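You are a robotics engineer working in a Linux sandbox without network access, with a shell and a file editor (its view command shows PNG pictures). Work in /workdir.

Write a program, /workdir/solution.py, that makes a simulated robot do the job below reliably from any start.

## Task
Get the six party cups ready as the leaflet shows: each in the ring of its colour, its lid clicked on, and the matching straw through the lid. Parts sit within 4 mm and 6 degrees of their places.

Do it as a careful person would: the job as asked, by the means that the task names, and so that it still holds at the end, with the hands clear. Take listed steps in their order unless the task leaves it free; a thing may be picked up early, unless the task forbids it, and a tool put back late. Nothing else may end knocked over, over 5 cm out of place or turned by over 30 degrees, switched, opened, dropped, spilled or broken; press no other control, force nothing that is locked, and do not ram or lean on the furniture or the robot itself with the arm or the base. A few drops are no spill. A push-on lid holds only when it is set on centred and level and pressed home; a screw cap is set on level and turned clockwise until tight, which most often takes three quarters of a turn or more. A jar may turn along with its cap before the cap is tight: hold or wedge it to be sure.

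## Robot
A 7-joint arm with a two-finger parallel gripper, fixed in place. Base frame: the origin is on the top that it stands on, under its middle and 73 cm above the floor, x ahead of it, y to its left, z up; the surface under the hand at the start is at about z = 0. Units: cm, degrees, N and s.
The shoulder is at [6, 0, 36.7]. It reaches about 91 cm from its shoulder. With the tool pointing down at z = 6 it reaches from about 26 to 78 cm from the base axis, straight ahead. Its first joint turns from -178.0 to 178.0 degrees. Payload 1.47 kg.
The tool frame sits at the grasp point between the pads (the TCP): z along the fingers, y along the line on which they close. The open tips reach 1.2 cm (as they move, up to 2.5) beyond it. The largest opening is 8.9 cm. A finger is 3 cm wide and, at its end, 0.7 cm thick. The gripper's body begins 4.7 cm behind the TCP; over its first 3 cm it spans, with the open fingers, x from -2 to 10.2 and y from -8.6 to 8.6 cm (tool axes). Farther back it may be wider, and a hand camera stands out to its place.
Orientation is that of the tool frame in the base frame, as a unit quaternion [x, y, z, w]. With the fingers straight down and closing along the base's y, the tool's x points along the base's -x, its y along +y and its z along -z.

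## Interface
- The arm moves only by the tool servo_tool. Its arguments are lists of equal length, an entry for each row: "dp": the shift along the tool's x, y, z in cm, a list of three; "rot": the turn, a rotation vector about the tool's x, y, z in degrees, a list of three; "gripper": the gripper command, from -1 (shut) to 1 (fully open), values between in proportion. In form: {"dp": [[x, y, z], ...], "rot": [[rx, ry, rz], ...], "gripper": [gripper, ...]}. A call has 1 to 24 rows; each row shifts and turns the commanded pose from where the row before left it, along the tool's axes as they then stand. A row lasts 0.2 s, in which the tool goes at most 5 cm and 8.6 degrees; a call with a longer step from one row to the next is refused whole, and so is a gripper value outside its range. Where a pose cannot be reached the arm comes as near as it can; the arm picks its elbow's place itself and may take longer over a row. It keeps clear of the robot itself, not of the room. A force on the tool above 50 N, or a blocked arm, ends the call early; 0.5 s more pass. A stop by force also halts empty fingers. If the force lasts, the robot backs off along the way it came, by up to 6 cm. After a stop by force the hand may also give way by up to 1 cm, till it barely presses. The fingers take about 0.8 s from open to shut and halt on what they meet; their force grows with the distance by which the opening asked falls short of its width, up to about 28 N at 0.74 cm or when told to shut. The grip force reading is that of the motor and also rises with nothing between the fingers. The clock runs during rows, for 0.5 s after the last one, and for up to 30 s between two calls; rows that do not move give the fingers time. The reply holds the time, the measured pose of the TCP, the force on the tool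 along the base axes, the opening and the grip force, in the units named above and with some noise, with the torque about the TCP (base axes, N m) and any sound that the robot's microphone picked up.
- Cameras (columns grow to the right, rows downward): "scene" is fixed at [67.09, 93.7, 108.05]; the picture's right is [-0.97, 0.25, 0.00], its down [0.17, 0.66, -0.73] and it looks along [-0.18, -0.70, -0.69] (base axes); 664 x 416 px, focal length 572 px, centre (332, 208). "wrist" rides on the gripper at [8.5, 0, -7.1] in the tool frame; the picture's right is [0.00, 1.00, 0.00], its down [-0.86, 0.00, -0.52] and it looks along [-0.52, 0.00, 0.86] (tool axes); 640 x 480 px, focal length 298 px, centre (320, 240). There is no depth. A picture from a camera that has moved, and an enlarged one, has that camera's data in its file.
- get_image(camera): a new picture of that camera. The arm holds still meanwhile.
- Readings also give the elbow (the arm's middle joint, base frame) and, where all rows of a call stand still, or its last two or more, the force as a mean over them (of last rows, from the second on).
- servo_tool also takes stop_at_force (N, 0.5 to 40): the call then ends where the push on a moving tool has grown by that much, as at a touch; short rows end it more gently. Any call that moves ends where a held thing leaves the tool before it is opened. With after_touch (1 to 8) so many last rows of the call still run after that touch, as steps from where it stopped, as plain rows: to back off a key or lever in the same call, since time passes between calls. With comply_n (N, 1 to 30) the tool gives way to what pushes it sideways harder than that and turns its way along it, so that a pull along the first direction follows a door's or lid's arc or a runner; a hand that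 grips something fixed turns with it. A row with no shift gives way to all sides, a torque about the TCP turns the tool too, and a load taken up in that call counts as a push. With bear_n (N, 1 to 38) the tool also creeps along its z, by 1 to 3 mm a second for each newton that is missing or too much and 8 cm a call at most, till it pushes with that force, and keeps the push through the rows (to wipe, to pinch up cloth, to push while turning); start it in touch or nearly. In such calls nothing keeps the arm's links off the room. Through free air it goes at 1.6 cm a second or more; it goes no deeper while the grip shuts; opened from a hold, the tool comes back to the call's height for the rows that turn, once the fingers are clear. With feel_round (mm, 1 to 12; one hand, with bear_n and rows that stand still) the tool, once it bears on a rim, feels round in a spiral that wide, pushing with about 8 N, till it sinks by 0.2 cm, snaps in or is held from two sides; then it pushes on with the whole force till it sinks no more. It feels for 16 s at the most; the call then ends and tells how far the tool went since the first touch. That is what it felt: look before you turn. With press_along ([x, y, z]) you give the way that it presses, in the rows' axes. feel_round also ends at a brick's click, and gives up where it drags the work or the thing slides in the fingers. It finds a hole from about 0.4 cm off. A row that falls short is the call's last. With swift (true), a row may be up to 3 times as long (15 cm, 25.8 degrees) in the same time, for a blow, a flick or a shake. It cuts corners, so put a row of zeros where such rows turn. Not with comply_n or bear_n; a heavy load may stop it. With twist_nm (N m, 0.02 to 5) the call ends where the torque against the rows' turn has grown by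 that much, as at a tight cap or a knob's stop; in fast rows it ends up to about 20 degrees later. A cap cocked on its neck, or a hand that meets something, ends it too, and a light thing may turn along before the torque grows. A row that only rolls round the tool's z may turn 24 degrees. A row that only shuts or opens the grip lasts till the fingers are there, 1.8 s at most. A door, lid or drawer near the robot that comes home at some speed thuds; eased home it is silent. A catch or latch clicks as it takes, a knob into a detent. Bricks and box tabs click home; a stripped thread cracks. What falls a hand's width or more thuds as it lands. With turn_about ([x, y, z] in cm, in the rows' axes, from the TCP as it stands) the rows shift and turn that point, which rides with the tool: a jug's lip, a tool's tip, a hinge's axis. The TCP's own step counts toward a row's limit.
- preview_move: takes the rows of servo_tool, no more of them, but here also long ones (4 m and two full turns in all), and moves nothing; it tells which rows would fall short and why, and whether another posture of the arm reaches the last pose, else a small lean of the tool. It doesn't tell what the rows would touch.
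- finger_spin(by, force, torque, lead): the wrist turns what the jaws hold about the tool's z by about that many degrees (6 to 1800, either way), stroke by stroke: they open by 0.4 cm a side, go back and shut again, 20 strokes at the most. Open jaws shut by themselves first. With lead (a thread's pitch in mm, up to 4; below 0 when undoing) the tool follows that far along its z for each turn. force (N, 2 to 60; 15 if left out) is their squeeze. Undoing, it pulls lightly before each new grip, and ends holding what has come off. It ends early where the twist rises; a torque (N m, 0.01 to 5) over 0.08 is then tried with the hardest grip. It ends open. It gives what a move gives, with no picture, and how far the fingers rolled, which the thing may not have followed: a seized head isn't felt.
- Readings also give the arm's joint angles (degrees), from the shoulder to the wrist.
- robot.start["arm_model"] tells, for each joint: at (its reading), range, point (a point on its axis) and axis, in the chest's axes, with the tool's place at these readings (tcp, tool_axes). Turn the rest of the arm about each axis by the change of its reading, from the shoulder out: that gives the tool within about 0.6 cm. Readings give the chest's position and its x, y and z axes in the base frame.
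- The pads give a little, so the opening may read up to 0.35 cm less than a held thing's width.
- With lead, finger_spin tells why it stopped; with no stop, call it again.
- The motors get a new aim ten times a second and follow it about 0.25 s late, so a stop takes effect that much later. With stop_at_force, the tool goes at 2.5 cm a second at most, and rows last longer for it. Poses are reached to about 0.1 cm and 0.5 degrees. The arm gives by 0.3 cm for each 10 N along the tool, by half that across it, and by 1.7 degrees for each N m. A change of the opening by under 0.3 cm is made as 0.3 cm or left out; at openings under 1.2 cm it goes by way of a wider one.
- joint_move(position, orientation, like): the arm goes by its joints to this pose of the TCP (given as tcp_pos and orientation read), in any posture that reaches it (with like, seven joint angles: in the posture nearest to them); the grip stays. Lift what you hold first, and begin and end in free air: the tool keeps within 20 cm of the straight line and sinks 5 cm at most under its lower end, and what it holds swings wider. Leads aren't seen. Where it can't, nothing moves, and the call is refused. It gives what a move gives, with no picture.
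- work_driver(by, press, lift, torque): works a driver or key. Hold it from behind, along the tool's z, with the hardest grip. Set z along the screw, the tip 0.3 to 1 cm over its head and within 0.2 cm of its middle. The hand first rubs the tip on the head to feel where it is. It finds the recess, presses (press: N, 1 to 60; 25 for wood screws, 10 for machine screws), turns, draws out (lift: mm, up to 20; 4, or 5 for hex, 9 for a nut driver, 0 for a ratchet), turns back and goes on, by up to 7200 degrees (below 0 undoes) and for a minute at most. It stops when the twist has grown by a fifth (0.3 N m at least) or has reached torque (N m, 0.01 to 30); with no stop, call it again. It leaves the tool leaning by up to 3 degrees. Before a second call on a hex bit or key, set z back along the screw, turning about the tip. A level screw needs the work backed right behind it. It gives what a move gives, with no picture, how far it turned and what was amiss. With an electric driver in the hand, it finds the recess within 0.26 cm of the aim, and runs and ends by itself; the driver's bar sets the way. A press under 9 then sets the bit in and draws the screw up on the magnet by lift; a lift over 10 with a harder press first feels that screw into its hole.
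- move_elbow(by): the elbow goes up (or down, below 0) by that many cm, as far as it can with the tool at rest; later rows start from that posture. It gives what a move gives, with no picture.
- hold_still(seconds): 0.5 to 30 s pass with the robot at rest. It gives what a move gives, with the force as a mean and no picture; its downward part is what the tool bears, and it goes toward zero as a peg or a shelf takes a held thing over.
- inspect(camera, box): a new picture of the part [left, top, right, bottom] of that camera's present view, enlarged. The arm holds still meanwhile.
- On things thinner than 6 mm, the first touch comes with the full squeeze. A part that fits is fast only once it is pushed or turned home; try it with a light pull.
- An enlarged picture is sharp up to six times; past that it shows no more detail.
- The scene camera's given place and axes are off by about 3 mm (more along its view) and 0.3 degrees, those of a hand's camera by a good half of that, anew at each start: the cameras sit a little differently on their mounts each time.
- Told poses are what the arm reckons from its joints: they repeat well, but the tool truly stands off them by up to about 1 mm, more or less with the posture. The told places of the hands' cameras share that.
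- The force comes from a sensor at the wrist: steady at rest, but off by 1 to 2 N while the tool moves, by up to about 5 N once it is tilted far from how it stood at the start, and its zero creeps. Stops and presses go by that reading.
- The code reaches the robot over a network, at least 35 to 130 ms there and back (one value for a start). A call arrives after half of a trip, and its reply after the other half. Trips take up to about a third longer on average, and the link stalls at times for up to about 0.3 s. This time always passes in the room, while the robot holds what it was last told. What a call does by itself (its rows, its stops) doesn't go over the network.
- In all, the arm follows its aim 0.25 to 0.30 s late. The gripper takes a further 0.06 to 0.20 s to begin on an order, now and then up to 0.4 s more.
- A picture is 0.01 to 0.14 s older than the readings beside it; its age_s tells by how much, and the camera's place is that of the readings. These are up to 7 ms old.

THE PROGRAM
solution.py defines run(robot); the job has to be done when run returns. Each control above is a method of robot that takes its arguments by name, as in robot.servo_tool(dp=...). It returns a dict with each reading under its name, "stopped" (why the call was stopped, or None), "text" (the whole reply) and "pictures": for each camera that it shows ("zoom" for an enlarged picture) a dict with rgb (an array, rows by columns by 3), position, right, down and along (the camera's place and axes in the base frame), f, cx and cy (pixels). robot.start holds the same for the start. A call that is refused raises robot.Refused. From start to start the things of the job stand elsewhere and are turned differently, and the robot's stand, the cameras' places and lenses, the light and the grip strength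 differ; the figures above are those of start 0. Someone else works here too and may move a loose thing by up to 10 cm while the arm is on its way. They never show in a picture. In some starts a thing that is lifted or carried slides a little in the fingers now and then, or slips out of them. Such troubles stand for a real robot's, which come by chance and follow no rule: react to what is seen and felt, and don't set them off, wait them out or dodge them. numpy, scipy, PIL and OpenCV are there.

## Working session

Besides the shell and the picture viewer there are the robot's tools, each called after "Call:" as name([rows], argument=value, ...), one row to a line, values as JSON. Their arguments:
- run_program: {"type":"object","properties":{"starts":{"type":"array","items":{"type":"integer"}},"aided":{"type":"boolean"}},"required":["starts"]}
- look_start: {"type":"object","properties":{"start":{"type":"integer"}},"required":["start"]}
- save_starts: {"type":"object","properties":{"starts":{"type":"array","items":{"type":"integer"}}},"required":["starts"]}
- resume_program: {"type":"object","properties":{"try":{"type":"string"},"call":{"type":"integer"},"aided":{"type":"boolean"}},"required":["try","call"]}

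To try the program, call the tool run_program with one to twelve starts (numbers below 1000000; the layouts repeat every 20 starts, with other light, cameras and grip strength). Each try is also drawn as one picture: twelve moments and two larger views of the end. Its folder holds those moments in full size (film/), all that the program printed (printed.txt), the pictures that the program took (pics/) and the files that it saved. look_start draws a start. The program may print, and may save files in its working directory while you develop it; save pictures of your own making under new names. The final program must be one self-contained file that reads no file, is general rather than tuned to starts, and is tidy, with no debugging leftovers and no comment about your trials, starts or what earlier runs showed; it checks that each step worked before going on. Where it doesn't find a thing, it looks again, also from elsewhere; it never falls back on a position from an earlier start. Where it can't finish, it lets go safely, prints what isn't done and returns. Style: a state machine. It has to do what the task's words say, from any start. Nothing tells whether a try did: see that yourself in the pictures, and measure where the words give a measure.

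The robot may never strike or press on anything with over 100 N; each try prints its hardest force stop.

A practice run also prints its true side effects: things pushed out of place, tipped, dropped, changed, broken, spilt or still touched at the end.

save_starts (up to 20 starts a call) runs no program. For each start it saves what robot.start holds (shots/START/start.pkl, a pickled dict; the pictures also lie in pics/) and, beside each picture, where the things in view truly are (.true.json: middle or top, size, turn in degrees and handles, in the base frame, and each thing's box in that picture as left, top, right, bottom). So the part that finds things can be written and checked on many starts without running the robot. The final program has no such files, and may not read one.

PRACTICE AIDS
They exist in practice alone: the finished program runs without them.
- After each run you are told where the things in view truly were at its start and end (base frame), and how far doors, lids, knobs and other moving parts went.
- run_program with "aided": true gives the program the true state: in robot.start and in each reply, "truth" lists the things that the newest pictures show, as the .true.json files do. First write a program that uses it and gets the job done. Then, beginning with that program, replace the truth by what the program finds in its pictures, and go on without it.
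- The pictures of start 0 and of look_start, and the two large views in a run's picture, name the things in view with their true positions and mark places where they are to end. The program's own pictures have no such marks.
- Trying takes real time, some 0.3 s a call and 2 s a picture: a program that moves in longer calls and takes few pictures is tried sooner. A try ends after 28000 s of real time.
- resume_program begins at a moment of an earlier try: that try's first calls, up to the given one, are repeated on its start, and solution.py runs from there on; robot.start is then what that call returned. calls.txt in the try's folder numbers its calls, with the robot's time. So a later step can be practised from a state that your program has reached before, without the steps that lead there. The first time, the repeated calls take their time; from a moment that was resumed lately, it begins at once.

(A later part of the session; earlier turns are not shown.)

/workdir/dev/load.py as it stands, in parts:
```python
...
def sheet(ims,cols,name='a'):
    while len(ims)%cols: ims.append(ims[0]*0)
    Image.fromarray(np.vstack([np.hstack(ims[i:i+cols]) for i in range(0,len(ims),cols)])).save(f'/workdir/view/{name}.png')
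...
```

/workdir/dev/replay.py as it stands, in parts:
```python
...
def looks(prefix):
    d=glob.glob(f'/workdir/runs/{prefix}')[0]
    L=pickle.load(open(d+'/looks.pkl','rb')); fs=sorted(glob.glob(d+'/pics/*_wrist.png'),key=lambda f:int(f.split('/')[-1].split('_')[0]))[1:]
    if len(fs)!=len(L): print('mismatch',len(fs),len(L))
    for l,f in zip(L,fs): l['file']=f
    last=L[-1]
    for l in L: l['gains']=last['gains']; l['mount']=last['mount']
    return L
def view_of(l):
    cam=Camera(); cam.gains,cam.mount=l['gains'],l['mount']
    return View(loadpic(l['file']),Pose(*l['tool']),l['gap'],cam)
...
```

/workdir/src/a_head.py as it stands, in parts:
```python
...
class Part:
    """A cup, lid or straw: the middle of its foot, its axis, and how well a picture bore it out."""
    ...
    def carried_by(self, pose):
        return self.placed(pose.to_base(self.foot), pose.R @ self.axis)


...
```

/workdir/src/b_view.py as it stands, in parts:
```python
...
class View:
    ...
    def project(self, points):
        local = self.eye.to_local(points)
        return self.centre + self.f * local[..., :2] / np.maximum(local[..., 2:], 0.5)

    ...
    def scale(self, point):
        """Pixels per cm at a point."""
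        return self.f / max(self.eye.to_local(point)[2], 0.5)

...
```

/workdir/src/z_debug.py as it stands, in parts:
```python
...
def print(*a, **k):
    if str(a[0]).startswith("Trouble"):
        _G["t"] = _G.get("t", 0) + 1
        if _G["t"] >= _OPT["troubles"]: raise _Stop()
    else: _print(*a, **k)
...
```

```bash
cd /workdir; cat src/f_hand.py; cat src/z_debug.py; cat dev/replay.py dev/resume.py dev/tr.sh dev/t18.py dev/ed.py
```

```text
# ---------------------------------------------------------------- the robot's controls

class Hand:
    """Moves, grips and looks, and keeps the latest readings."""

    def __init__(self, robot, arm):
        self.robot, self.arm = robot, arm
        self.camera = Camera()
        self.asked = FULL_GAP
        self.heard = ""
        self.idle = np.zeros((2, 3))
        self.note(robot.start)
        eye = told_pose(robot.start["pictures"]["wrist"])
        self.behind_eye = Pose(eye.to_local(self.pose.p), eye.R.T @ self.pose.R)

    def note(self, reply):
        self.pose = Pose(np.array(reply["tcp_pos"], float), Rotation.from_quat(reply["orientation"]).as_matrix())
        self.gap, self.squeeze, self.stopped = reply["finger_gap"], reply["gripper_force"], reply["stopped"]
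        self.load, self.twist = np.array([reply.get("mean force", reply["wrist_force"]), reply["torque"]]) - self.idle
        self.joints = np.array(reply["joint angles"], float)
        self.heard += " ".join(line for line in reply["text"].splitlines() if line.startswith("heard"))

    def rows(self, path, still):
        """The rows that lead from the present pose along a path and then stand still."""
        p, R = np.vstack([self.pose.p, path.p]), np.vstack([self.pose.R[None], path.R])
        back, rest = R[:-1].swapaxes(1, 2), np.zeros((still, 3))
        return {"dp": np.vstack([(back @ np.diff(p, axis=0)[..., None])[..., 0], rest]).tolist(),
                "rot": np.vstack([turn_of(back @ R[1:]), rest]).tolist(),
                "gripper": [2 * self.asked / FULL_GAP - 1] * (len(path.p) + still)}

    def servo(self, path, still=1, **options):
        self.note(self.robot.servo_tool(**self.rows(path, still), **options))

    def follow(self, path):
        """Go along a path through free air, and keep the elbow up on the way."""
        for piece in np.array_split(np.arange(len(path.p)), -(-len(path.p) // 18)):
            if self.falls_short(path[piece]):
                self.raise_elbow(0.0)
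                if self.falls_short(path[piece]):
                    raise Trouble("the arm cannot follow the route")
            self.servo(path[piece])
            if self.stopped:
                raise Trouble(f"the move was stopped: {self.stopped}")
            if np.linalg.norm(self.pose.p - path.p[piece[-1]]) > 1.0:
                raise Trouble("the arm fell short")
            self.raise_elbow(5.0)

    def falls_short(self, path):
        return "would fall short" in self.robot.preview_move(**self.rows(path, 0))

    def raise_elbow(self, slack):
        """Swing the elbow back up if it has drifted aside by more than slack."""
        best = self.arm.solve(self.pose[None])[1][0, 3]
        elbow = self.arm.forward(self.joints[None])[1][0, 3]
        if np.linalg.norm(elbow - best) > slack:
            self.note(self.robot.move_elbow(by=30))

    def glide(self, target, step=2.5):
        """Go straight to a pose nearby."""
        path = straight(self.pose, target, step)
        for piece in np.array_split(np.arange(len(path.p)), -(-len(path.p) // 22)):
            self.servo(path[piece])
            if self.stopped:
                raise Trouble(f"the move was stopped: {self.stopped}")
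        if np.linalg.norm(self.pose.p - target.p) > 0.8:
            raise Trouble("the arm fell short")

    def settle(self, target, point, tolerance):
        """Go to a pose and correct what is left over at this point of the tool."""
        self.glide(target)
        for _ in range(3):
            miss = target.to_base(point) - self.pose.to_base(point)
            if np.linalg.norm(miss) < tolerance:
                break
            self.glide(self.pose.moved(0.7 * miss))

    def feel(self, target, force, step=0.5):
        """Go straight toward a pose until something is touched; tells whether it was."""
        path = straight(self.pose, target, max(step, np.linalg.norm(target.p - self.pose.p) / 21))
        self.servo(path, stop_at_force=force)
        return bool(self.stopped)

    def touch_down(self, target):
        """Creep toward a pose till the tips touch, and ease off."""
        if self.feel(target, 2.5, 0.08):
            self.nudge(0.06 * EZ)

    def nudge(self, shift):
        """Shift the arm's aim, also under load, and read the force at rest."""
        self.servo(self.pose.moved(shift)[None], still=3)

    def tare(self):
        """Take the force and the torque at rest as zero."""
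        self.nudge(np.zeros(3))
        self.idle += [self.load, self.twist]
        self.load, self.twist = np.zeros((2, 3))

    def grip(self, opening):
        self.asked = opening
        self.servo(self.pose[None], still=0)

    def pinch(self):
        """Close on a straw by small degrees till it is just felt, since these jaws would crush it."""
        for opening in PINCHES:
            self.grip(1.4)
            self.grip(opening)
            if self.squeeze > 0.55:
                break

    def holds(self, kind):
        if kind == "straw":
            return self.squeeze > 0.35
        low, high = {"cup": (5.33, 6.0), "lid": (2.4, 3.0)}[kind]
        return low < self.gap < high

    def twisted(self):
        """Whether the arm has strayed far from the posture that the routes are planned for."""
        return np.abs(self.arm.solve(self.pose[None])[0][0] - self.joints).max() > 45

    def swing_to(self, pose):
        """Go by the joints to a pose in free air, into the posture with the elbow up."""
        self.note(self.robot.joint_move(position=pose.p.tolist(), orientation=Rotation.from_matrix(pose.R).as_quat().tolist(),
                                        like=self.arm.solve(pose[None])[0][0].tolist()))

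    def shoot(self):
        """A picture, with the tool's pose and the fingers' gap at that moment."""
        picture = self.robot.get_image(camera="wrist")["pictures"]["wrist"]
        eye = told_pose(picture)
        self.pose = Pose(eye.to_base(self.behind_eye.p), eye.R @ self.behind_eye.R)
        return picture, self.pose, self.gap

    def look(self):
        return View(*self.shoot(), self.camera)


# ================================================================ development only
import pickle as _pk, time as _time, copy as _copy, traceback as _tb
np.set_printoptions(precision=2, suppress=True, linewidth=200)
_LOG = open("trace.txt", "w"); _LOOKS = []; _G = {}
def _say(*a):
    print(*a, file=_LOG); _LOG.flush()
class _Spy:
    def __init__(s, robot): s._r = robot; s.start = robot.start; 'arm_model' in s.start and _pk.dump(s.start, open('start.pkl', 'wb')); s.Refused = robot.Refused; s.n = 0; s.truth = robot.start.get("truth", []); s.clock = 0
    def __getattr__(s, k):
        def call(**kw):
            s.n += 1
            try: r = getattr(s._r, k)(**kw)
            except s._r.Refused as e:
                _say("   #%d %s REFUSED %s" % (s.n, k, e)); raise
            s.truth = r.get("truth", s.truth) if k == "get_image" else s.truth; s.clock = r.get("clock", s.clock)
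            if k == "preview_move":
                if "would fall short" in r: _say("   #%d preview %s" % (s.n, r["text"]))
            elif k != "get_image":
                extra = [l for l in r["text"].split("\n") if l.split(":")[0] not in ("clock", "tcp_pos", "orientation", "wrist_force", "torque", "finger_gap", "gripper_force", "joint angles", "elbow", "chest position", "chest axes", "mean force") and not l.startswith(("joints allow", "out of reach, appr") if k == "move_elbow" else "joints allow")]
                _say("   #%d %s n%d t%.0f p%s F%s g%.2f/%.1f q%s %s" % (s.n, k[:5], len(kw.get("dp", [])), r["clock"], np.array(r["tcp_pos"]), np.array(r.get("mean force", r["wrist_force"])).round(1), r["finger_gap"], r["gripper_force"], np.int32(np.round(r["joint angles"])), " | ".join(extra)[:200]))
            return r
        return call
def _true(part):
    name = {"cup": "party cup", "lid": "cup lid", "straw": "party straw"}[part.kind]
    ts = [t for t in _G["spy"].truth if t["name"] == name]
    if not ts: return ""
    t = min(ts, key=lambda t: np.linalg.norm(part.middle - t["centre"]))
    return "err %s true tilt %s" % (part.middle - t["centre"], t["tilt"])
def _show(part): return "%s %s tilt %.1f s%.2f" % (part.name, part.foot, part.tilt, part.score)
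_shoot = Hand.shoot
def _shoot2(self):
    out = _shoot(self); job = _G["job"]
    _LOOKS.append(_copy.deepcopy(dict(n=_G["spy"].n, state=_G["state"], step=job.step, tool=(out[1].p, out[1].R), gap=out[2], gains=self.camera.gains, mount=self.camera.mount, truth=_G["spy"].truth,
        held=job.held and vars(job.held), loose=[vars(p) for p in job.scene.loose], placed={k: vars(p) for k, p in job.scene.placed.items()},
        fixtures=[f and vars(f) for f in (job.scene.carrier, job.scene.rack, job.scene.leaflet)])))
    _say("   #%d picture" % _G["spy"].n)
    return out
Hand.shoot = _shoot2
def _wrap_method(name, after):
    old = getattr(Job, name)
    def new(self, *a, **k):
        out = old(self, *a, **k); _say("  ", name, after(self, out, *a)); return out
    setattr(Job, name, new)
_wrap_method("locate", lambda j, out, view, part, *a: _show(part) + " " + _true(part) + " %s" % out)
_wrap_method("check_hold", lambda j, out, view, *a: _show(j.held) + " axis %s " % (j.held.axis * 57.3) + _true(j.held.carried_by(view.tool)) + " %s" % out)
_wrap_method("check_carrier", lambda j, out, *a: "%s %.1f s%.2f %s" % (j.scene.carrier.centre, j.scene.carrier.yaw, j.scene.carrier.score, out))
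_wrap_method("check_placed", lambda j, out, view, k, c, *a: _show(j.scene.placed[k, c]) + " " + _true(j.scene.placed[k, c]) + " %s" % out)
def _state(name):
    old = getattr(Job, name)
    def new(self, *a, **k):
        _G["state"] = name; _say("==", name, self.step, *a, "cpu %.0f" % _time.process_time())
        try: out = old(self, *a, **k)
        except Trouble as e:
            _say("!! trouble", e); raise
        _pk.dump(_LOOKS, open("looks.pkl", "wb")) if name == "recover" else None
        if name == "search": _say("   found", _show(self.part), self.part.axis, _true(self.part))
        if name == "calibrate": _say("  ", self.scene.carrier, self.scene.rack, self.scene.leaflet, *["\n   " + _show(p) for p in self.scene.loose])
        if name == "approach": _say("   grasp lean %.0f grounded %s cost %.2f" % (np.degrees(np.arcsin(self.grasp.hold.axis[0])), self.grasp.grounded, self.grasp.cost))
        return out
    setattr(Job, name, new)
for _n in ("wake", "survey", "calibrate", "choose", "approach", "take", "carry", "line_up", "set_cup", "fit_lid", "press_lid", "aim_straw", "thread_straw", "release", "finish", "recover", "search", "inspect", "give_up", "put_down", "turn_over"):
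    if hasattr(Job, _n): _state(_n)
_OPT = {"troubles": 8}
class _Stop(BaseException): pass
_print = print
def print(*a, **k):
    if str(a[0]).startswith("Trouble"):
        _G["t"] = _G.get("t", 0) + 1
        if _G["t"] >= _OPT["troubles"]: raise _Stop()
    else: _print(*a, **k)
_enters = enters
def enters(*a):
    out = _enters(*a); _say("   enters", out); return out
def _hooks(job): pass
def run(robot):
    _G["spy"] = spy = _Spy(robot)
    if "resume" in _OPT:
        l, st = _OPT["resume"]; r = robot.hold_still(seconds=0.5); spy.n = l["n"] + 1
        job = Job(type("S", (), {"start": st})); job.robot = job.hand.robot = spy; job.hand.note(r); job.hand.asked = l["gap"]
        job.hand.camera.gains, job.hand.camera.mount = l["gains"], l["mount"]; sc = job.scene
        sc.carrier, sc.rack, sc.leaflet = [Fixture(**f) for f in l["fixtures"]]
        sc.loose = [Part(**p) for p in l["loose"]]; sc.placed = {k: Part(**p) for k, p in l["placed"].items()}
        sc.homes = [Part(**p) for p in l["homes"]]; job.overview = [1]; job.wake = job.choose
    else: job = Job(spy)
    _G["job"] = job; _hooks(job)
    if "steps" in _OPT: job.steps = [s for s in job.steps if s not in job.scene.placed][:_OPT["steps"]]
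    try: job.run()
    except _Stop: _print("stopped by the trouble limit")
    except Exception: _say(_tb.format_exc()); _print(_tb.format_exc()[-600:])
    finally: _pk.dump(_LOOKS, open("looks.pkl", "wb"))
from load import *
class FakeHand:
    def __init__(s,gap): s.gap=gap
def looks(prefix):
    d=glob.glob(f'/workdir/runs/{prefix}')[0]
    L=pickle.load(open(d+'/looks.pkl','rb')); fs=sorted(glob.glob(d+'/pics/*_wrist.png'),key=lambda f:int(f.split('/')[-1].split('_')[0]))[1:]
    if len(fs)!=len(L): print('mismatch',len(fs),len(L))
    for l,f in zip(L,fs): l['file']=f
    last=L[-1]
    for l in L: l['gains']=last['gains']; l['mount']=last['mount']
    return L
def view_of(l):
    cam=Camera(); cam.gains,cam.mount=l['gains'],l['mount']
    return View(loadpic(l['file']),Pose(*l['tool']),l['gap'],cam)
def job_of(l):
    j=Job.__new__(Job); j.scene=sc=Scene(); j.hand=FakeHand(l['gap']); j.step=l['step']
    sc.carrier,sc.rack,sc.leaflet=[f and Fixture(**f) for f in l['fixtures']]
    sc.loose=[Part(**p) for p in l['loose']]; sc.placed={k:Part(**p) for k,p in l['placed'].items()}
    j.held=l['held'] and Part(**l['held'])
    return j
def true_err(l,part):
    name={"cup":"party cup","lid":"cup lid","straw":"party straw"}[part.kind]
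    ts=[t for t in l['truth'] if t['name']==name]
    if not ts: return np.full(3,np.nan),-1
    t=min(ts,key=lambda t:np.linalg.norm(part.middle-t['centre'])); return part.middle-t['centre'],t['tilt']
def hits(view,part,size=420,span=2,text='',half=None):
    """crop with the model's edge points: green where borne out, red where not"""
    c=view.project(part.middle); half=half or view.scale(part.middle)*max(part.length*0.55,4.6); k=size/2/half
    M=np.float32([[k,0,size/2-k*(c[0]-.5)-.5],[0,k,size/2-k*(c[1]-.5)-.5]])
    im=cv2.warpAffine(np.uint8(np.clip(view.rgb,0,1)**0.7*255),M,(size,size),flags=cv2.INTER_CUBIC)
    for e in part_edges(view,part):
        t,n,w,u=find_edge(view,e,span); uv=view.project(e.points); miss=np.abs(np.sum((uv-t)*n,1))
        for a,b,c2,m in zip(uv,w,u,miss):
            if c2: cv2.circle(im,tuple(np.int32(np.clip((a-c)*k+size/2-0.5,-5000,5000)*16)),18,(0,255,255) if b>0.5 and m<1.25 else (255,255,255) if m<1.25 and b>0.1 else (255,0,255),-1,cv2.LINE_AA,4)
    cv2.putText(im,text,(3,12),0,0.4,(255,255,0),1)
    return im
#!/usr/bin/env python3
"""resume.py RUN kind colour [opts python] [hookfile]: build a solution.py that goes on after the release picture of that step"""
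import sys,pickle,glob,base64,os,subprocess,numpy as np
d=glob.glob('/workdir/runs/'+sys.argv[1])[0]; L=pickle.load(open(d+'/looks.pkl','rb'))
if sys.argv[2]=='cal':
    first=[l for l in L if l['state']=='approach'][0]; l=dict(first); l['n']=[x for x in L if x['state']=='calibrate'][-1]['n']; l['gap']=8.9
else: l=dict([l for l in L if l['state']=='release' and l['step']==(sys.argv[2],sys.argv[3])][0])
l['homes']=[dict(p,axis=np.array([0,0,1.])) for p in [x for x in L if x['state']=='approach'][0]['loose'] if p['axis'][2]>0.996]
l['truth']=[]
f=d+'/start.pkl'
st=pickle.load(open(f if os.path.exists(f) else '/workdir/shots/%s/start.pkl'%d.split('start')[-1],'rb'))
st={k:v for k,v in st.items() if k!='truth'}; st['pictures']={'wrist':{k:v for k,v in st['pictures']['wrist'].items() if k!='rgb'}}
subprocess.run('/workdir/build.sh',shell=True,stdout=subprocess.DEVNULL)
with open('/workdir/solution.py','a') as o:
    o.write('import base64 as _b\n_OPT["resume"]=_pk.loads(_b.b64decode(%r))\n'%base64.b64encode(pickle.dumps((l,st))))
    if len(sys.argv)>4: o.write('_OPT.update(%s)\n'%sys.argv[4])
    if len(sys.argv)>5: o.write(open(sys.argv[5]).read())
print('resume',d.split('/')[-1],'call',l['n'])
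#!/bin/bash
# tr.sh RUN from to : compact trace
f=$(ls -d /workdir/runs/$1*)/trace.txt
sed -n "/#$2 /,/#$3 /p" $f | sed 's/ q\[[^]]*\]//; s/ cpu.*//; s/servo //; s/ t[0-9]* p/ p/; s/  */ /g; s/the force on the tool changed by as much as was asked.*/force/; s/true tilt/tt/' | grep -v "picture$" | cut -c1-${4:-150}
from replay import *
import sys
ims=[]
for run in ('020_start7','020_start2'):
    held=None
    for l in looks(run):
        if l['state']=='take': held=None
        if l['held'] and l['held']['kind']=='straw' and l['state'] in('carry','line_up','thread_straw','recover'):
            v=view_of(l); ts=[np.array(t['centre']) for t in l['truth'] if t['name']=='party straw']
            if held is None:
                held=Part(**l['held']); c=min(ts,key=lambda c:np.linalg.norm(v.tool.to_base(held.middle)-c)); d=v.tool.to_local(c)-held.middle
                if np.linalg.norm(d)<0.8: held.foot=held.foot+d+np.random.randn(3)*[0.1,0.03,0.05]
                print(run,held.colour,'lean %.0f'%np.degrees(np.arcsin(held.axis[0])),end=':'); cnt=0
            cnt+=1
            if cnt>6: continue
            t0=time.time(); s=fit_held(v,held.carried_by(v.tool),**({'floor':HUB_LEVEL+0.2} if l['state']=='thread_straw' else {}))
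            e,t=true_err(l,s); e=e@v.tool.R; held=s.seen_from(v.tool)
            print(' #%d%s s%.2f (%.1f,%.1f)'%(l['n'],l['state'][0],s.score,e[0],e[2]),end='')
            if l['n'] in map(int,sys.argv[1:]):
                im=hits(v,s,450,half=115,text=str(l['n'])); ims.append(im)
        if l['state']=='take': print()
if ims: sheet(ims,4)
def sub(p, old, new, cnt=1):
    s=open(p).read(); assert old in s, (p, old); open(p,'w').write(s.replace(old,new,cnt))
def between(p, a, b, new):
    s=open(p).read(); i=s.index(a); j=s.index(b,i) if b else len(s); open(p,'w').write(s[:i]+new+s[j:])
A,B,C,D,E,F,G,Z=['/workdir/src/'+n for n in ('a_head.py','b_view.py','c_parts.py','d_plan.py','e_scene.py','f_hand.py','g_job.py','z_debug.py')]
```

```bash
cd /workdir; cat src/g_job.py
```

```text
# ---------------------------------------------------------------- the job

SURVEY_RADIUS, SURVEY_HEIGHT = 38.0, 40.0
SURVEY = ((-70, -90), (-25, -90), (20, -90), (45, 90), (0, 90), (-45, 90))
CALIBRATION = ((120, 0), (40, 10), (-40, -10), (-120, 0))
HUB_LEVEL = LID_SEATED + LID_HEIGHT
ENTRY = {"cup": CARRIER_TOP + 0.8, "lid": RIM_LEVEL + 0.6, "straw": HUB_LEVEL + 0.6}
MOST_STATES = 70


class Job:
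    """The state machine: each state is a method that returns the next state."""

    def __init__(self, robot):
        arm = Arm(robot.start)
        self.robot, self.hand, self.scene = robot, Hand(robot, arm), Scene()
        self.planner = Planner(arm, self.scene)
        self.steps = [(kind, colour) for kind in KINDS for colour in COLOURS]
        self.step = self.part = self.grasp = self.held = self.goal = self.yaw = self.way_back = None
        self.overview, self.inspected = [], False
        self.states, self.troubles = Counter(), Counter()

    def run(self):
        state = self.wake
        while state:
            self.states[self.step] += 1
            if self.states[self.step] > MOST_STATES:
                state = self.give_up
            try:
                state = state()
            except (Trouble, self.robot.Refused) as trouble:
                print(f"Trouble: {trouble}.")
                self.troubles[self.step] += 1
                state = self.recover
            self.planner.whim = min(0.2 * self.troubles[self.step], 1.5)

    def travel(self, pose):
        self.way_back = None
        self.hand.follow(self.planner.route(self.hand.pose, pose, self.hand.gap, self.held))

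    def look_at(self, point, distance, side, lean=0.0):
        self.travel(self.planner.viewpoint(point, distance, side, lean, self.held))
        return self.hand.look()

    # Getting to know the table.

    def wake(self):
        self.hand.glide(self.hand.pose.moved(max(SURVEY_HEIGHT - 2 - self.hand.pose.p[2], 0.5) * EZ))
        self.straighten()
        return self.survey

    def straighten(self):
        self.hand.swing_to(from_polar([SURVEY_RADIUS, bearing(self.hand.pose.p), SURVEY_HEIGHT, 0, 0, 0]))

    def sweep(self):
        """Pictures of the whole table from high up."""
        shots = []
        for azimuth, side in SURVEY:
            azimuth += self.planner.whim * self.planner.chance.uniform(-8, 8)
            self.travel(from_polar([SURVEY_RADIUS, azimuth, SURVEY_HEIGHT, side, 0, 0]))
            shots.append(self.hand.shoot())
        if not self.overview:
            self.hand.camera.balance([shot[0] for shot in shots])
        return [View(*shot, self.hand.camera) for shot in shots]

    def survey(self):
        self.scene = self.planner.scene = Scene()
        self.overview = self.sweep()
        self.scene.map(self.overview)
        return self.calibrate

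    def calibrate(self):
        scene, camera = self.scene, self.hand.camera
        views = [self.look_at(scene.carrier.at(0, 0, CARRIER_TOP), 28, side, lean) for side, lean in CALIBRATION]
        carrier = calibrate(views, scene.carrier, camera)
        if carrier.score < 0.6:
            raise Trouble("the carrier's rings are not seen well")
        for view in self.overview:
            view.remount(camera.mount)
        scene.map(self.overview)
        scene.carrier, scene.homes = carrier, [part.placed(part.foot, EZ) for part in scene.loose if part.tilt < 5]
        return self.choose

    # Finding a part.

    def choose(self):
        left = [step for step in self.steps if step not in self.scene.placed]
        if not left:
            return self.finish if self.inspected else self.inspect
        self.step = left[0]
        self.goal = self.scene.goal(*self.step)
        parts = [part for part in self.scene.loose if part.name == self.goal.name]
        if not parts or self.goal.name in self.scene.lost:
            return self.search
        self.part = min(parts, key=lambda part: apart(part.foot, self.goal.foot))
        return self.approach

    def search(self):
        """Look for a part round where it was lost, and then all over the table."""
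        scene, wanted = self.scene, self.goal
        centre = np.r_[scene.lost.pop(wanted.name, scene.likely_place(wanted))[:2], 3.0]
        views = [self.look_at(centre, 36, side) for side in (-100, 0, 100)]
        found = scene.find(wanted, views, centre, 26)
        if not found:
            found = scene.find(wanted, views + self.sweep(), np.array([35.0, -5.0, 0.0]), 55)
        if not found:
            raise Trouble(f"the {wanted.name} is not to be seen")
        scene.loose.append(found)
        self.part = found
        return self.approach

    def locate(self, view, part, slack):
        """Measure a loose part from near by, allowing for about this much of a shift."""
        others = self.scene.near(part)
        guesses, floor = [part], None
        if part.kind == "straw" and part.tilt < 25:
            floor = part.foot[2] + RACK_TOP
            grid = level_grid(part.foot, 1.6 * slack, 0.1, 0.0)
            response = straw_response([view], part.colour, grid, part.foot[2], floor)
            guesses.append(part.placed(grid.reshape(-1, 3)[response.argmax()] + part.foot[2] * EZ, EZ))
        elif part.kind == "straw":
            guesses += [part.placed(part.foot + k * slack * unit(np.cross(EZ, part.axis)), part.axis) for k in (-0.6, 0.6)]
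        elif part.kind == "lid":
            guesses += [lid for lid in detect_lids(view, part.foot, 2, part.foot[2], most=3) if apart(lid.foot, part.foot) < 3]
        elif part.tilt < 25 and part.foot[2] < 1.5:
            guesses += detect_cups(view, part.colour, self.scene.backdrop(view))
        shift, lift, tilt = {"cup": (1.0, 0.25, 8), "lid": (0.5, 0.15, 5), "straw": (0.5, 0.08, 1.5)}[part.kind]
        spread, spans = slack * np.array([shift, shift, lift]), pixels(view, part, shift * np.array([0.8, 0.5, 0.25, 0, 0]))
        seen = max((fit_part([view], guess, spread, slack * tilt, spans, others=others, floor=floor) for guess in guesses),
                   key=lambda fit: fit.score)
        if seen.score < CONVINCING[part.kind]:
            self.scene.lose(part)
            raise Trouble(f"the {part.name} is not where it was")
        moved = np.linalg.norm(seen.middle - part.middle) > 1.2 * slack or angle_between(seen.axis, part.axis) > 6
        part.foot, part.axis, part.score = seen.foot, seen.axis, seen.score
        return not moved

    # Taking it.

    def approach(self):
        hand, part, planner = self.hand, self.part, self.planner
        self.grasp = planner.grasp(part, [self.goal]) or planner.grasp(part, self.scene.free_homes(part))
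        if not self.grasp:
            self.scene.lose(part)
            raise Trouble(f"there is no room to grasp the {part.name}")
        part.foot, part.axis = self.grasp.part.foot, self.grasp.part.axis
        hand.asked = OPENING[part.kind]
        self.travel(self.grasp.pose.backed(STANDOFF))
        return self.take if self.locate(hand.look(), part, 1.0) else self.approach

    def take(self):
        hand, part, grasp = self.hand, self.part, self.grasp
        grasp.follow(part)
        self.way_back = grasp.pose.backed(STANDOFF)
        short = 0.7 * grasp.grounded
        hand.settle(grasp.pose.backed(4.5), np.zeros(3), 0.15)
        if hand.feel(grasp.pose.backed(short), 6.0):
            raise Trouble(f"the fingers met something at the {part.name}")
        if not self.locate(hand.look(), part, 0.4):
            raise Trouble(f"the {part.name} has moved")
        grasp.follow(part)
        hand.settle(grasp.pose.backed(short), np.zeros(3), 0.1)
        if grasp.grounded:
            hand.touch_down(grasp.pose.moved(-0.15 * EZ))
        sideways = hand.pose.R[:, 1]
        held = part.seen_from(hand.pose.moved((part.at(part.length - 1) - hand.pose.p) @ sideways * sideways))
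        hand.pinch() if part.kind == "straw" else hand.grip(SQUEEZE[part.kind])
        if not hand.holds(part.kind):
            hand.grip(OPENING[part.kind])
            raise Trouble(f"the fingers missed the {part.name}")
        self.held, self.way_back = held, hand.pose.moved(grasp.way_out * STANDOFF)
        self.scene.loose.remove(part)
        hand.glide(self.way_back, 2.0)
        return self.carry

    def check_hold(self, view):
        """Measure how the held part sits in the fingers; tells whether that is about as before."""
        before = self.held.carried_by(view.tool)
        seen = fit_held(view, before)
        shown, felt = seen.score > CONVINCING[seen.kind], self.hand.holds(seen.kind)
        if not felt and not (shown and seen.kind == "straw"):
            self.held = None
            self.scene.lose(before)
            raise Trouble(f"the {seen.name} has left the fingers")
        if not shown:
            raise Trouble(f"the {seen.name} is not seen well in the fingers")
        self.held = seen.seen_from(view.tool)
        return angle_between(seen.axis, before.axis) < 6

    # Putting it in its place.

    def pose_at(self, height):
        """The tool's pose with the held part over its goal and its foot at this height."""
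        return poses_for(self.held, self.goal.placed(np.r_[self.goal.foot[:2], height], EZ), self.yaw)

    def foot_height(self):
        return self.held.carried_by(self.hand.pose).foot[2]

    def in_hand(self, view):
        return [self.held.carried_by(view.tool)] if self.held else []

    def carry(self):
        self.goal = self.scene.goal(*self.step)
        self.yaw, cost = self.planner.placing(self.held, self.goal)
        if not np.isfinite(cost):
            return self.put_down
        above = self.pose_at(self.goal.foot[2] + self.scene.clear_rise(self.goal))
        self.travel(above.moved(aside_for_look(self.held, above)))
        view = self.hand.look()
        steady = self.check_hold(view)
        if not (self.check_carrier([view]) and self.check_base(view)) and not self.inspected:
            return self.inspect
        before, self.goal = self.goal, self.scene.goal(*self.step)
        return self.line_up if steady and apart(before.foot, self.goal.foot) < 1.0 else self.carry

    def check_carrier(self, views, guess=None):
        parts = self.scene.parts() + [part for view in views for part in self.in_hand(view)]
        carrier = fit_carrier(views, guess or self.scene.carrier, parts)
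        if carrier.score > 0.4:
            self.scene.move_carrier(carrier)
        return carrier.score > 0.4

    def check_base(self, view):
        """Measure the cup that a lid goes on, or the lid that a straw goes through."""
        kind, colour = self.step
        return kind == "cup" or self.check_placed([view], KINDS[KINDS.index(kind) - 1], colour)

    def check_placed(self, views, kind, colour):
        """Measure a part that stands in the carrier; tells whether it sits as it should."""
        part = self.scene.placed[kind, colour]
        others = [other for other in self.scene.near(part) if apart(other.foot, part.foot) > 3 or other.top[2] > part.top[2]]
        others += [held for view in views for held in self.in_hand(view)]
        floor = {"cup": CARRIER_TOP + 0.3, "lid": None, "straw": HUB_LEVEL + 0.2}[kind]
        pivot, spread = (HUB_LEVEL - STRAW_SEATED, (0.1, 0.1, 0.4)) if kind == "straw" else (part.length, (0.3, 0.3, 0.06))
        guess = part.placed(part.at(pivot) - pivot * EZ, EZ)
        seen = fit_part(views, guess, spread, 1.5, pixels(views[0], part, (0.5, 0.3, 0, 0)), pivot, others=others, floor=floor)
        sits = seen.score > 0.3 and seen.tilt < 6 and np.linalg.norm(seen.middle - self.scene.goal(kind, colour).middle) < 0.5
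        if sits:
            self.scene.placed[kind, colour] = seen
        return sits

    def line_up(self):
        hand, kind = self.hand, self.held.kind
        self.way_back = self.pose_at(self.foot_height())
        hand.glide(self.way_back)
        hand.glide(self.pose_at(ENTRY[kind] + 1.0))
        if kind == "straw":
            return self.aim_straw
        if not self.check_hold(hand.look()):
            raise Trouble(f"the {self.held.name} has swung in the fingers")
        hand.settle(self.pose_at(ENTRY[kind]), self.held.foot, 0.15)
        return self.set_cup if kind == "cup" else self.fit_lid

    def set_cup(self):
        if not self.hand.feel(self.pose_at(CARRIER_FLOOR + 0.4), 5.0):
            self.hand.feel(self.pose_at(CARRIER_FLOOR - 0.3), 3.0, 0.12)
        if self.foot_height() > CARRIER_FLOOR + 0.45:
            raise Trouble("the cup does not go down into its ring")
        return self.release

    def fit_lid(self):
        """Lower the lid over the rim. Where it catches, the torque tells on which side it has to go."""
        hand = self.hand
        for _ in range(7):
            hand.settle(self.pose_at(RIM_LEVEL + 0.3), self.held.foot, 0.06)
            hand.tare()
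            lowered = 0.0
            for depth in (self.foot_height() - RIM_LEVEL + 0.25, 0.15, 0.12):
                hand.nudge(-depth * EZ)
                lowered += depth
                if hand.load[2] > 2.2:
                    break
            if not hand.holds("lid"):
                break
            if self.foot_height() < LID_RESTING + 0.25:
                return self.press_lid
            twist = 100 * hand.twist - np.cross(self.held.carried_by(hand.pose).foot - hand.pose.p, hand.load)
            self.goal = self.goal.placed(self.goal.foot + 0.1 * unit(np.cross(EZ, twist)), EZ)
            hand.nudge(lowered * EZ)
            self.check_hold(hand.look())
        raise Trouble("the lid does not go over the cup's rim")

    def press_lid(self):
        """Press step by step till the lid clicks, and keep the arm from yielding sideways."""
        hand = self.hand
        start, pushed, drift, hand.heard = hand.pose.p, np.zeros(3), np.zeros(3), ""
        while "snap" not in hand.heard and hand.load[2] < 40 and pushed[2] > -3.5:
            drift = 0.5 * drift + (0.7 * (start - hand.pose.p) + 0.012 * hand.load) * [1, 1, 0]
            shift = drift.clip(-0.2, 0.2) - 0.25 * EZ
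            hand.nudge(shift)
            pushed += shift
        hand.nudge(pushed * (hand.pose.p[2] - start[2] - pushed[2]) / min(pushed[2], -0.25))
        if "snap" not in hand.heard:
            raise Trouble("the lid did not click")
        return self.release

    def sighted(self, height):
        """The pose that has the straw's tip at this height, in line with the hole as the camera sees it.

        The picture tells the tip's distance least well, and on this line that does not matter.
        """
        pose = self.pose_at(HUB_LEVEL - 0.2)
        sight = pose.R @ (self.held.foot - CAMERA_AT)
        slope = sight * [1, 1, 0] / sight[2]
        return pose.moved((height - HUB_LEVEL + 0.2) * (EZ + slope * min(1, 0.6 / np.linalg.norm(slope))))

    def aim_straw(self):
        """Measure the tip against the white lid, and the hole in the same picture."""
        view = self.hand.look()
        if not self.check_hold(view):
            raise Trouble(f"the {self.held.name} has swung in the fingers")
        if self.check_base(view):
            self.goal = self.scene.goal(*self.step)
        self.hand.settle(self.sighted(ENTRY["straw"]), self.held.foot, 0.05)
        return self.thread_straw

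    def thread_straw(self):
        """Put the tip a little way into the hole, see that it went in, and go on down."""
        hand, lid = self.hand, self.scene.placed["lid", self.step[1]]
        hand.tare()
        hand.feel(self.sighted(HUB_LEVEL - 0.9), 4.0, 0.15)
        hand.nudge(np.zeros(3))
        hand.feel(self.pose_at(HUB_LEVEL - 1.6), 4.0, 0.2)
        hand.nudge(np.zeros(3))
        view = hand.look()
        if not enters(view, self.held.carried_by(view.tool), lid):
            raise Trouble("the straw missed the hole")
        hand.feel(self.pose_at(STRAW_SEATED - 0.1), 4.0)
        if self.foot_height() > HUB_LEVEL - 6:
            raise Trouble("the straw does not go down")
        return self.release

    def let_go(self):
        self.hand.grip(OPENING[self.held.kind])
        self.held, self.way_back = None, self.hand.pose.moved(STANDOFF * EZ)

    def release(self):
        self.let_go()
        self.scene.placed[self.step], self.inspected = self.goal, False
        self.hand.glide(self.way_back)
        return self.choose if self.check_placed([self.hand.look()], *self.step) else self.inspect

    def inspect(self):
        """Look at the carrier from three sides. What does not sit as it should has to be done again."""
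        scene = self.scene
        centre = scene.carrier.at(0, 0, LID_SEATED)
        views = [self.look_at(centre, 28, side) for side in (-100, 0, 100)]
        if not (self.check_carrier(views) or self.check_carrier(views, search_carrier(views, centre, 16))):
            raise Trouble("the carrier is not to be seen")
        for colour in COLOURS:
            for kind in reversed(KINDS):
                if (kind, colour) in scene.placed:
                    if self.check_placed(views, kind, colour):
                        break
                    scene.lose(scene.placed.pop((kind, colour)))
        self.inspected = True
        if self.held:
            return self.carry if scene.ready_for(*self.step) else self.put_down
        return self.choose

    # When things go wrong.

    def recover(self):
        """Get back into free air, see what is in the fingers, and go on from there."""
        hand = self.hand
        way_back, self.way_back = self.way_back, None
        hand.glide(way_back or hand.pose.moved(np.clip(SURVEY_HEIGHT - hand.pose.p[2], 0.1, 3) * EZ))
        if hand.pose.p[2] > 22 and hand.twisted():
            self.straighten()
        if not self.scene.homes:
            return self.survey
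        if not self.held:
            return self.choose
        if not self.step or (self.troubles[self.step] % 4 == 0 and hand.holds(self.held.kind)):
            return self.put_down
        self.check_hold(hand.look())
        return self.carry

    def put_down(self):
        """Stand the held part where one of its kind stood at first, to take it anew."""
        hand, held = self.hand, self.held
        places = [(*self.planner.placing(held, home), home) for home in self.scene.free_homes(held)]
        places = [place for place in places if np.isfinite(place[1])]
        if not places:
            raise Trouble(f"there is no room to put the {held.name} down")
        self.yaw, _, self.goal = min(places, key=lambda place: place[1])
        self.travel(self.pose_at(self.goal.foot[2] + STANDOFF))
        self.way_back = hand.pose
        if not hand.feel(self.pose_at(self.goal.foot[2] + 0.6), 5.0):
            hand.feel(self.pose_at(self.goal.foot[2] - 0.6), 3.0, 0.12)
        self.scene.loose.append(held.placed(np.r_[held.carried_by(hand.pose).foot[:2], self.goal.foot[2]], EZ))
        self.let_go()
        hand.glide(self.way_back)
        return self.choose

    def give_up(self):
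        """Leave out the present step and those that build on it."""
        if not self.step:
            return self.finish()
        kind, colour = self.step
        self.steps = [step for step in self.steps if step[1] != colour or KINDS.index(step[0]) < KINDS.index(kind)]
        self.step = None
        return self.put_down if self.held else self.choose

    def finish(self):
        with suppress(Trouble, self.robot.Refused):
            if self.held:
                self.put_down()
            self.travel(from_polar([SURVEY_RADIUS, bearing(self.hand.pose.p), SURVEY_HEIGHT, 0, 0, 0]))
        left = [f"{colour} {kind}" for kind in KINDS for colour in COLOURS if (kind, colour) not in self.scene.placed]
        print("Not done: " + ", ".join(left) + "." if left else "All six cups are ready.")


def run(robot):
    Job(robot).run()
```

```bash
cd /workdir; ls runs | tail -8; dev/tr.sh 022 372 410 170; cat dev/load.py; cat dev/sum.py
```

```text
017_start21
017_start43
018_start7
019_start7
020_start2
020_start7
021_start7
022_start7
from common import *
import glob,time
for f in sorted(glob.glob('/workdir/src/[a-h]_*.py')): exec(compile(open(f).read(),f,'exec'))
np.set_printoptions(precision=2,suppress=True,linewidth=220)
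def draw(view,edges,scale=2,im=None,col=(0,255,0)):
    if im is None: im=cv2.resize(np.uint8(np.clip(view.rgb**0.8*255,0,255)),None,fx=scale,fy=scale,interpolation=cv2.INTER_CUBIC)
    for e in edges:
        for uv,s in zip(view.project(e.points),e.shown):
            if s: cv2.circle(im,tuple(np.int32(np.clip(uv*scale-0.5,-5000,5000)*16)),12,col,-1,cv2.LINE_AA,4)
    return im
def views_of(D):
    cam=Camera(); cam.gains,cam.mount=pickle.load(open('/workdir/dev/cal.pkl','rb'))[D['name']]
    return [View(p,Pose(p['tcp'],Rotation.from_quat(p['quat']).as_matrix()),8.88,cam) for p in D['pics']]
def crop(view,part,size=320,half=None,edges=None,text=''):
    c=view.project(part.middle); half=half or view.scale(part.middle)*max(part.length*0.55,4.2); k=size/2/half
    M=np.float32([[k,0,size/2-k*(c[0]-.5)-.5],[0,k,size/2-k*(c[1]-.5)-.5]])
    im=cv2.warpAffine(np.uint8(np.clip(view.rgb,0,1)**0.75*255),M,(size,size),flags=cv2.INTER_CUBIC)
    for e in (part_edges(view,part) if edges is None else edges):
        for uv,s in zip(view.project(e.points),e.shown):
            if s: cv2.circle(im,tuple(np.int32(np.clip((uv-c)*k+size/2-0.5,-5000,5000)*16)),11,(0,255,255),-1,cv2.LINE_AA,4)
    cv2.putText(im,text,(3,12),0,0.4,(255,255,0),1)
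    return im
def sheet(ims,cols,name='a'):
    while len(ims)%cols: ims.append(ims[0]*0)
    Image.fromarray(np.vstack([np.hstack(ims[i:i+cols]) for i in range(0,len(ims),cols)])).save(f'/workdir/view/{name}.png')
def colour_at(V,c):
    return max(COLOURS,key=lambda k:sum(float(sample(v.shade(k),v.project(np.array([c])))[0]) for v in V))
#!/usr/bin/env python3
"""short summary of runs: sum.py 013"""
import sys,glob,re
for d in sorted(glob.glob('/workdir/runs/%s_*'%sys.argv[1])):
    L=open(d+'/trace.txt').read().splitlines()
    done=sum(l.startswith('== release') for l in L)
    st=None; probes=[]; snaps=[]; tr=[]; n=0; pin=[]; step=''
    for l in L:
        m=re.match(r'\s+#(\d+)',l)
        if m: n=int(m.group(1))
        if l.startswith('=='):
            st=l.split()[1]; step=' '.join(re.findall(r"'(\w+)'",l)[::-1])
            if st=='fit_lid': probes.append(0)
            if st in('inspect','put_down','give_up','turn_over'): tr.append('#%d %s %s'%(n,st,step))
            if st=='take' and 'straw' in l: pin.append([])
        elif l.startswith('!!'): tr.append('#%d %s %s: '%(n,st,step)+re.sub(r'; the commanded.*','',l[11:])[:110])
        elif l.startswith('   found'): tr.append('   '+l[:150])
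        elif st=='fit_lid' and 'check_hold' in l: probes[-1]+=1
        elif 'snap' in l: snaps.append(round(float(re.search(r'F\[(.*?)\]',l).group(1).split()[2])))
        elif st=='take' and 'straw' in step and re.search(r' n1 .* g0\.',l): pin[-1].append(re.search(r'/([\d.]+)',l).group(1))
    cpu=re.findall(r'cpu (\d+)',' '.join(L))[-1]
    print(d.split('/')[-1],'rel',done,'catch',''.join(map(str,probes)),'snap',max(snaps or [0]),'pinch',' '.join('%d:%s'%(len(p),p[-1]) for p in pin if p),'cpu',cpu,'|',open(d+'/printed.txt').read().strip().splitlines()[-1][:100])
    for t in tr[:int(sys.argv[2]) if len(sys.argv)>2 else 14]: print('     ',t)
```

```bash
cd /workdir; head -60 runs/022_start7/trace.txt | sed 's/ q\[[^]]*\]//; s/ cpu.*//; s/servo //; s/ t[0-9]* p/ p/; s/  */ /g' | cut -c1-170; ls runs/022_start7/pics | head -30
```

```text
== choose None
== approach ('straw', 'yellow')
 #375 n15 p[ 40.47 -20.53 22.37] F[-0.1 -0.4 0.1] g2.65/0.1 
 #376 picture
 locate yellow straw [ 40.45 -20.63 0.6 ] tilt 0.2 s0.62 err [ 0.12 -0.01 0. ] true tilt 0 True
 grasp lean 0 grounded False cost 0.60
== take ('straw', 'yellow')
 #377 n4 p[ 40.4 -20.54 19.29] F[-0.3 -0.6 0.3] g2.65/0.0 
 #378 n11 p[ 40.36 -20.52 14.76] F[-0.2 -0.4 0.1] g2.65/0.1 
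 #379 picture
 locate yellow straw [ 40.43 -20.65 0.6 ] tilt 0.4 s0.73 err [ 0.11 -0.01 0. ] true tilt 0 True
 #380 n2 p[ 40.35 -20.64 14.76] F[-0.2 -0.4 0.2] g2.65/0.0 
 #381 n1 p[ 40.35 -20.64 14.76] F[-0.2 -0.4 0.3] g1.45/0.1 
 #382 n1 p[ 40.35 -20.64 14.75] F[-0.2 -0.4 0.3] g0.88/0.1 
 #383 n1 p[ 40.35 -20.64 14.75] F[-0.2 -0.4 0.3] g1.35/0.1 
 #384 n1 p[ 40.44 -20.64 14.75] F[-0.2 -0.4 0.3] g0.75/0.6 
 #385 n6 p[ 40.43 -20.65 22.28] F[-0.4 -0.5 0.1] g0.75/0.4 
== carry ('straw', 'yellow')
 #387 n10 p[49.38 0.86 33.8 ] F[-0.2 -0.7 0.1] g0.75/0.3 
 #388 picture
 check_hold yellow straw [-0.1 -0.12 14.12] tilt 179.0 s0.75 axis [ 0.62 0.74 -57.29] err [ 0.18 -0.03 -0. ] true tilt 1 True
 check_carrier [42.28 1.21] -28.9 s0.63 True
 check_placed lid [51.39 0.8 9.99] tilt 0.8 s0.79 err [ 7.19 -4.11 0.01] true tilt 0 True
== line_up ('straw', 'yellow')
 #389 n2 p[51.4 0.77 33.76] F[-0.2 -0.5 0. ] g0.75/0.7 
 #390 n5 p[51.28 0.81 27.93] F[-0.2 -0.4 0.1] g0.75/0.8 
== aim_straw ('straw', 'yellow')
 #391 picture
 check_hold yellow straw [ 0.65 -0.14 14.1 ] tilt 177.5 s0.87 axis [ -2.4 0.47 -57.25] err [0.47 0.03 0.08] true tilt 0 True
 check_placed lid [51.39 0.82 10. ] tilt 0.5 s0.77 err [ 7.2 -4.07 0.03] true tilt 0 True
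 #392 n2 p[51.7 0.82 26.87] F[ 0. -0.6 0.1] g0.75/0.7 
 #393 n2 p[51.69 0.82 26.87] F[-0.1 -0.6 0.1] g0.75/0.7 
 #394 n2 p[51.67 0.82 26.98] F[ 0. -0.5 0.1] g0.75/0.3 
 #395 n2 p[51.76 0.8 27. ] F[-0.2 -0.5 0.1] g0.75/0.4 
== thread_straw ('straw', 'yellow')
 #396 n4 p[51.76 0.8 27. ] F[-0.2 -0.6 0.2] g0.75/0.4 
 #397 n14 p[51.09 0.76 25.38] F[-0.1 -0.5 0.5] g0.75/0.0 
 #398 n4 p[51.1 0.76 25.38] F[-0.1 -0.5 0.3] g0.75/0.3 
 #399 n6 p[51.32 0.81 24.7 ] F[-0.2 -0.4 0.7] g0.75/0.1 
 #400 n4 p[51.33 0.81 24.7 ] F[-0.2 -0.4 0.4] g0.75/0.2 
 #401 picture
 enters True
 #402 n19 p[51.34 0.84 22.55] F[-0.2 -0.6 0.7] g0.75/0.9 stopped in row 7: the force on the tool changed by as much as was asked; the commanded pose now lies on the row's
!! trouble the straw does not go down
== recover ('straw', 'yellow')
 #403 n7 p[51.32 0.79 33.85] F[-0.2 -0.5 0. ] g0.75/0.6 
 #404 picture
 check_hold yellow straw [-2.28 -0.13 13.94] tilt 171.0 s0.66 axis [ 8.99 0.63 -56.59] err [-1.05 -0.06 -3.68] true tilt 4 False
== carry ('straw', 'yellow')
 #406 n8 p[48.99 -0.49 33.73] F[-0.2 -0.3 0.1] g0.75/0.3 
 #407 move_ n0 p[48.99 -0.54 33.7 ] F[-0.3 -0.5 -0.1] g0.75/0.1 
 #408 picture
 check_hold yellow straw [-2.7 -0.13 14.78] tilt 169.6 s0.76 axis [ 10.33 0.99 -56.35] err [-0.58 -0.44 -4.69] true tilt 4 True
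 check_carrier [42.26 1.2 ] -28.9 s0.60 True
 check_placed lid [51.39 0.76 10.01] tilt 0.6 s0.84 err [-0.01 -0.05 0.03] true tilt 0 True
== line_up ('straw', 'yellow')
 #409 n4 p[51.39 0.88 33.71] F[-0.4 -0.6 0. ] g0.75/0.8 
 #410 n4 p[51.25 0.8 28.86] F[-0.1 -0.5 0. ] g0.75/0.2 
== aim_straw ('straw', 'yellow')
 #411 picture
419_wrist.json
419_wrist.png
423_wrist.json
423_wrist.png
426_wrist.json
426_wrist.png
435_wrist.json
435_wrist.png
438_wrist.json
438_wrist.png
449_wrist.json
449_wrist.png
452_wrist.json
452_wrist.png
456_wrist.json
456_wrist.png
459_wrist.json
459_wrist.png
469_wrist.json
469_wrist.png
472_wrist.json
472_wrist.png
475_wrist.json
475_wrist.png
478_wrist.json
478_wrist.png
487_wrist.json
487_wrist.png
490_wrist.json
490_wrist.png
```

```bash
cd /workdir/dev; ls ../runs/022_start7/pics | sort -n | head -20; ls ../runs/022_start7; cat > t20.py <<'E'
from replay import *
d='/workdir/runs/022_start7'
L=pickle.load(open(d+'/looks.pkl','rb')); print([(l['n'],l['state']) for l in L[:12]])
fs=sorted(glob.glob(d+'/pics/*_wrist.png'),key=lambda f:int(f.split('/')[-1].split('_')[0])); print(len(fs),len(L),[f.split('/')[-1] for f in fs[:5]])
E
python3 t20.py
```

```text
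419_wrist.json
419_wrist.png
423_wrist.json
423_wrist.png
426_wrist.json
426_wrist.png
435_wrist.json
435_wrist.png
438_wrist.json
438_wrist.png
449_wrist.json
449_wrist.png
452_wrist.json
452_wrist.png
456_wrist.json
456_wrist.png
459_wrist.json
459_wrist.png
469_wrist.json
469_wrist.png
calls.txt
film
film.png
looks.pkl
pics
printed.txt
solution.py
start.pkl
trace.txt
[(376, 'approach'), (379, 'take'), (388, 'carry'), (391, 'aim_straw'), (401, 'thread_straw'), (404, 'recover'), (408, 'carry'), (411, 'aim_straw'), (420, 'thread_straw'), (423, 'recover'), (426, 'carry'), (429, 'aim_straw')]
19 18 ['419_wrist.png', '423_wrist.png', '426_wrist.png', '435_wrist.png', '438_wrist.png']
```

```bash
cd /workdir/dev; cat > t20.py <<'E'
from replay import *
L=looks('022_start7'); ims=[]
for i,l in enumerate(L):
    if l['n'] in (388,391,401,404):
        v=view_of(l); held=Part(**L[2]['held']); held=Part(**L[3]['held']).carried_by(v.tool)
        c=v.project(held.foot); print(l['n'],c,v.scale(held.foot),v.project(held.top))
        x,y=int(c[0]),int(c[1]); im=np.uint8(np.clip(v.rgb,0,1)**0.8*255)[y-40:y+60,x-50:x+50]
        ims.append(cv2.resize(im,None,fx=4.5,fy=4.5,interpolation=cv2.INTER_CUBIC))
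sheet(ims,4)
Image.open(L[3]['file']).save('/workdir/view/b.png')
E
python3 t20.py
```

```text
388 [316.85 191.91] 13.312174868871718 [319.53 365.73]
391 [316.85 191.91] 13.312174868871717 [319.53 365.73]
401 [316.85 191.91] 13.312174868871713 [319.53 365.73]
404 [316.85 191.91] 13.312174868871722 [319.53 365.73]
```

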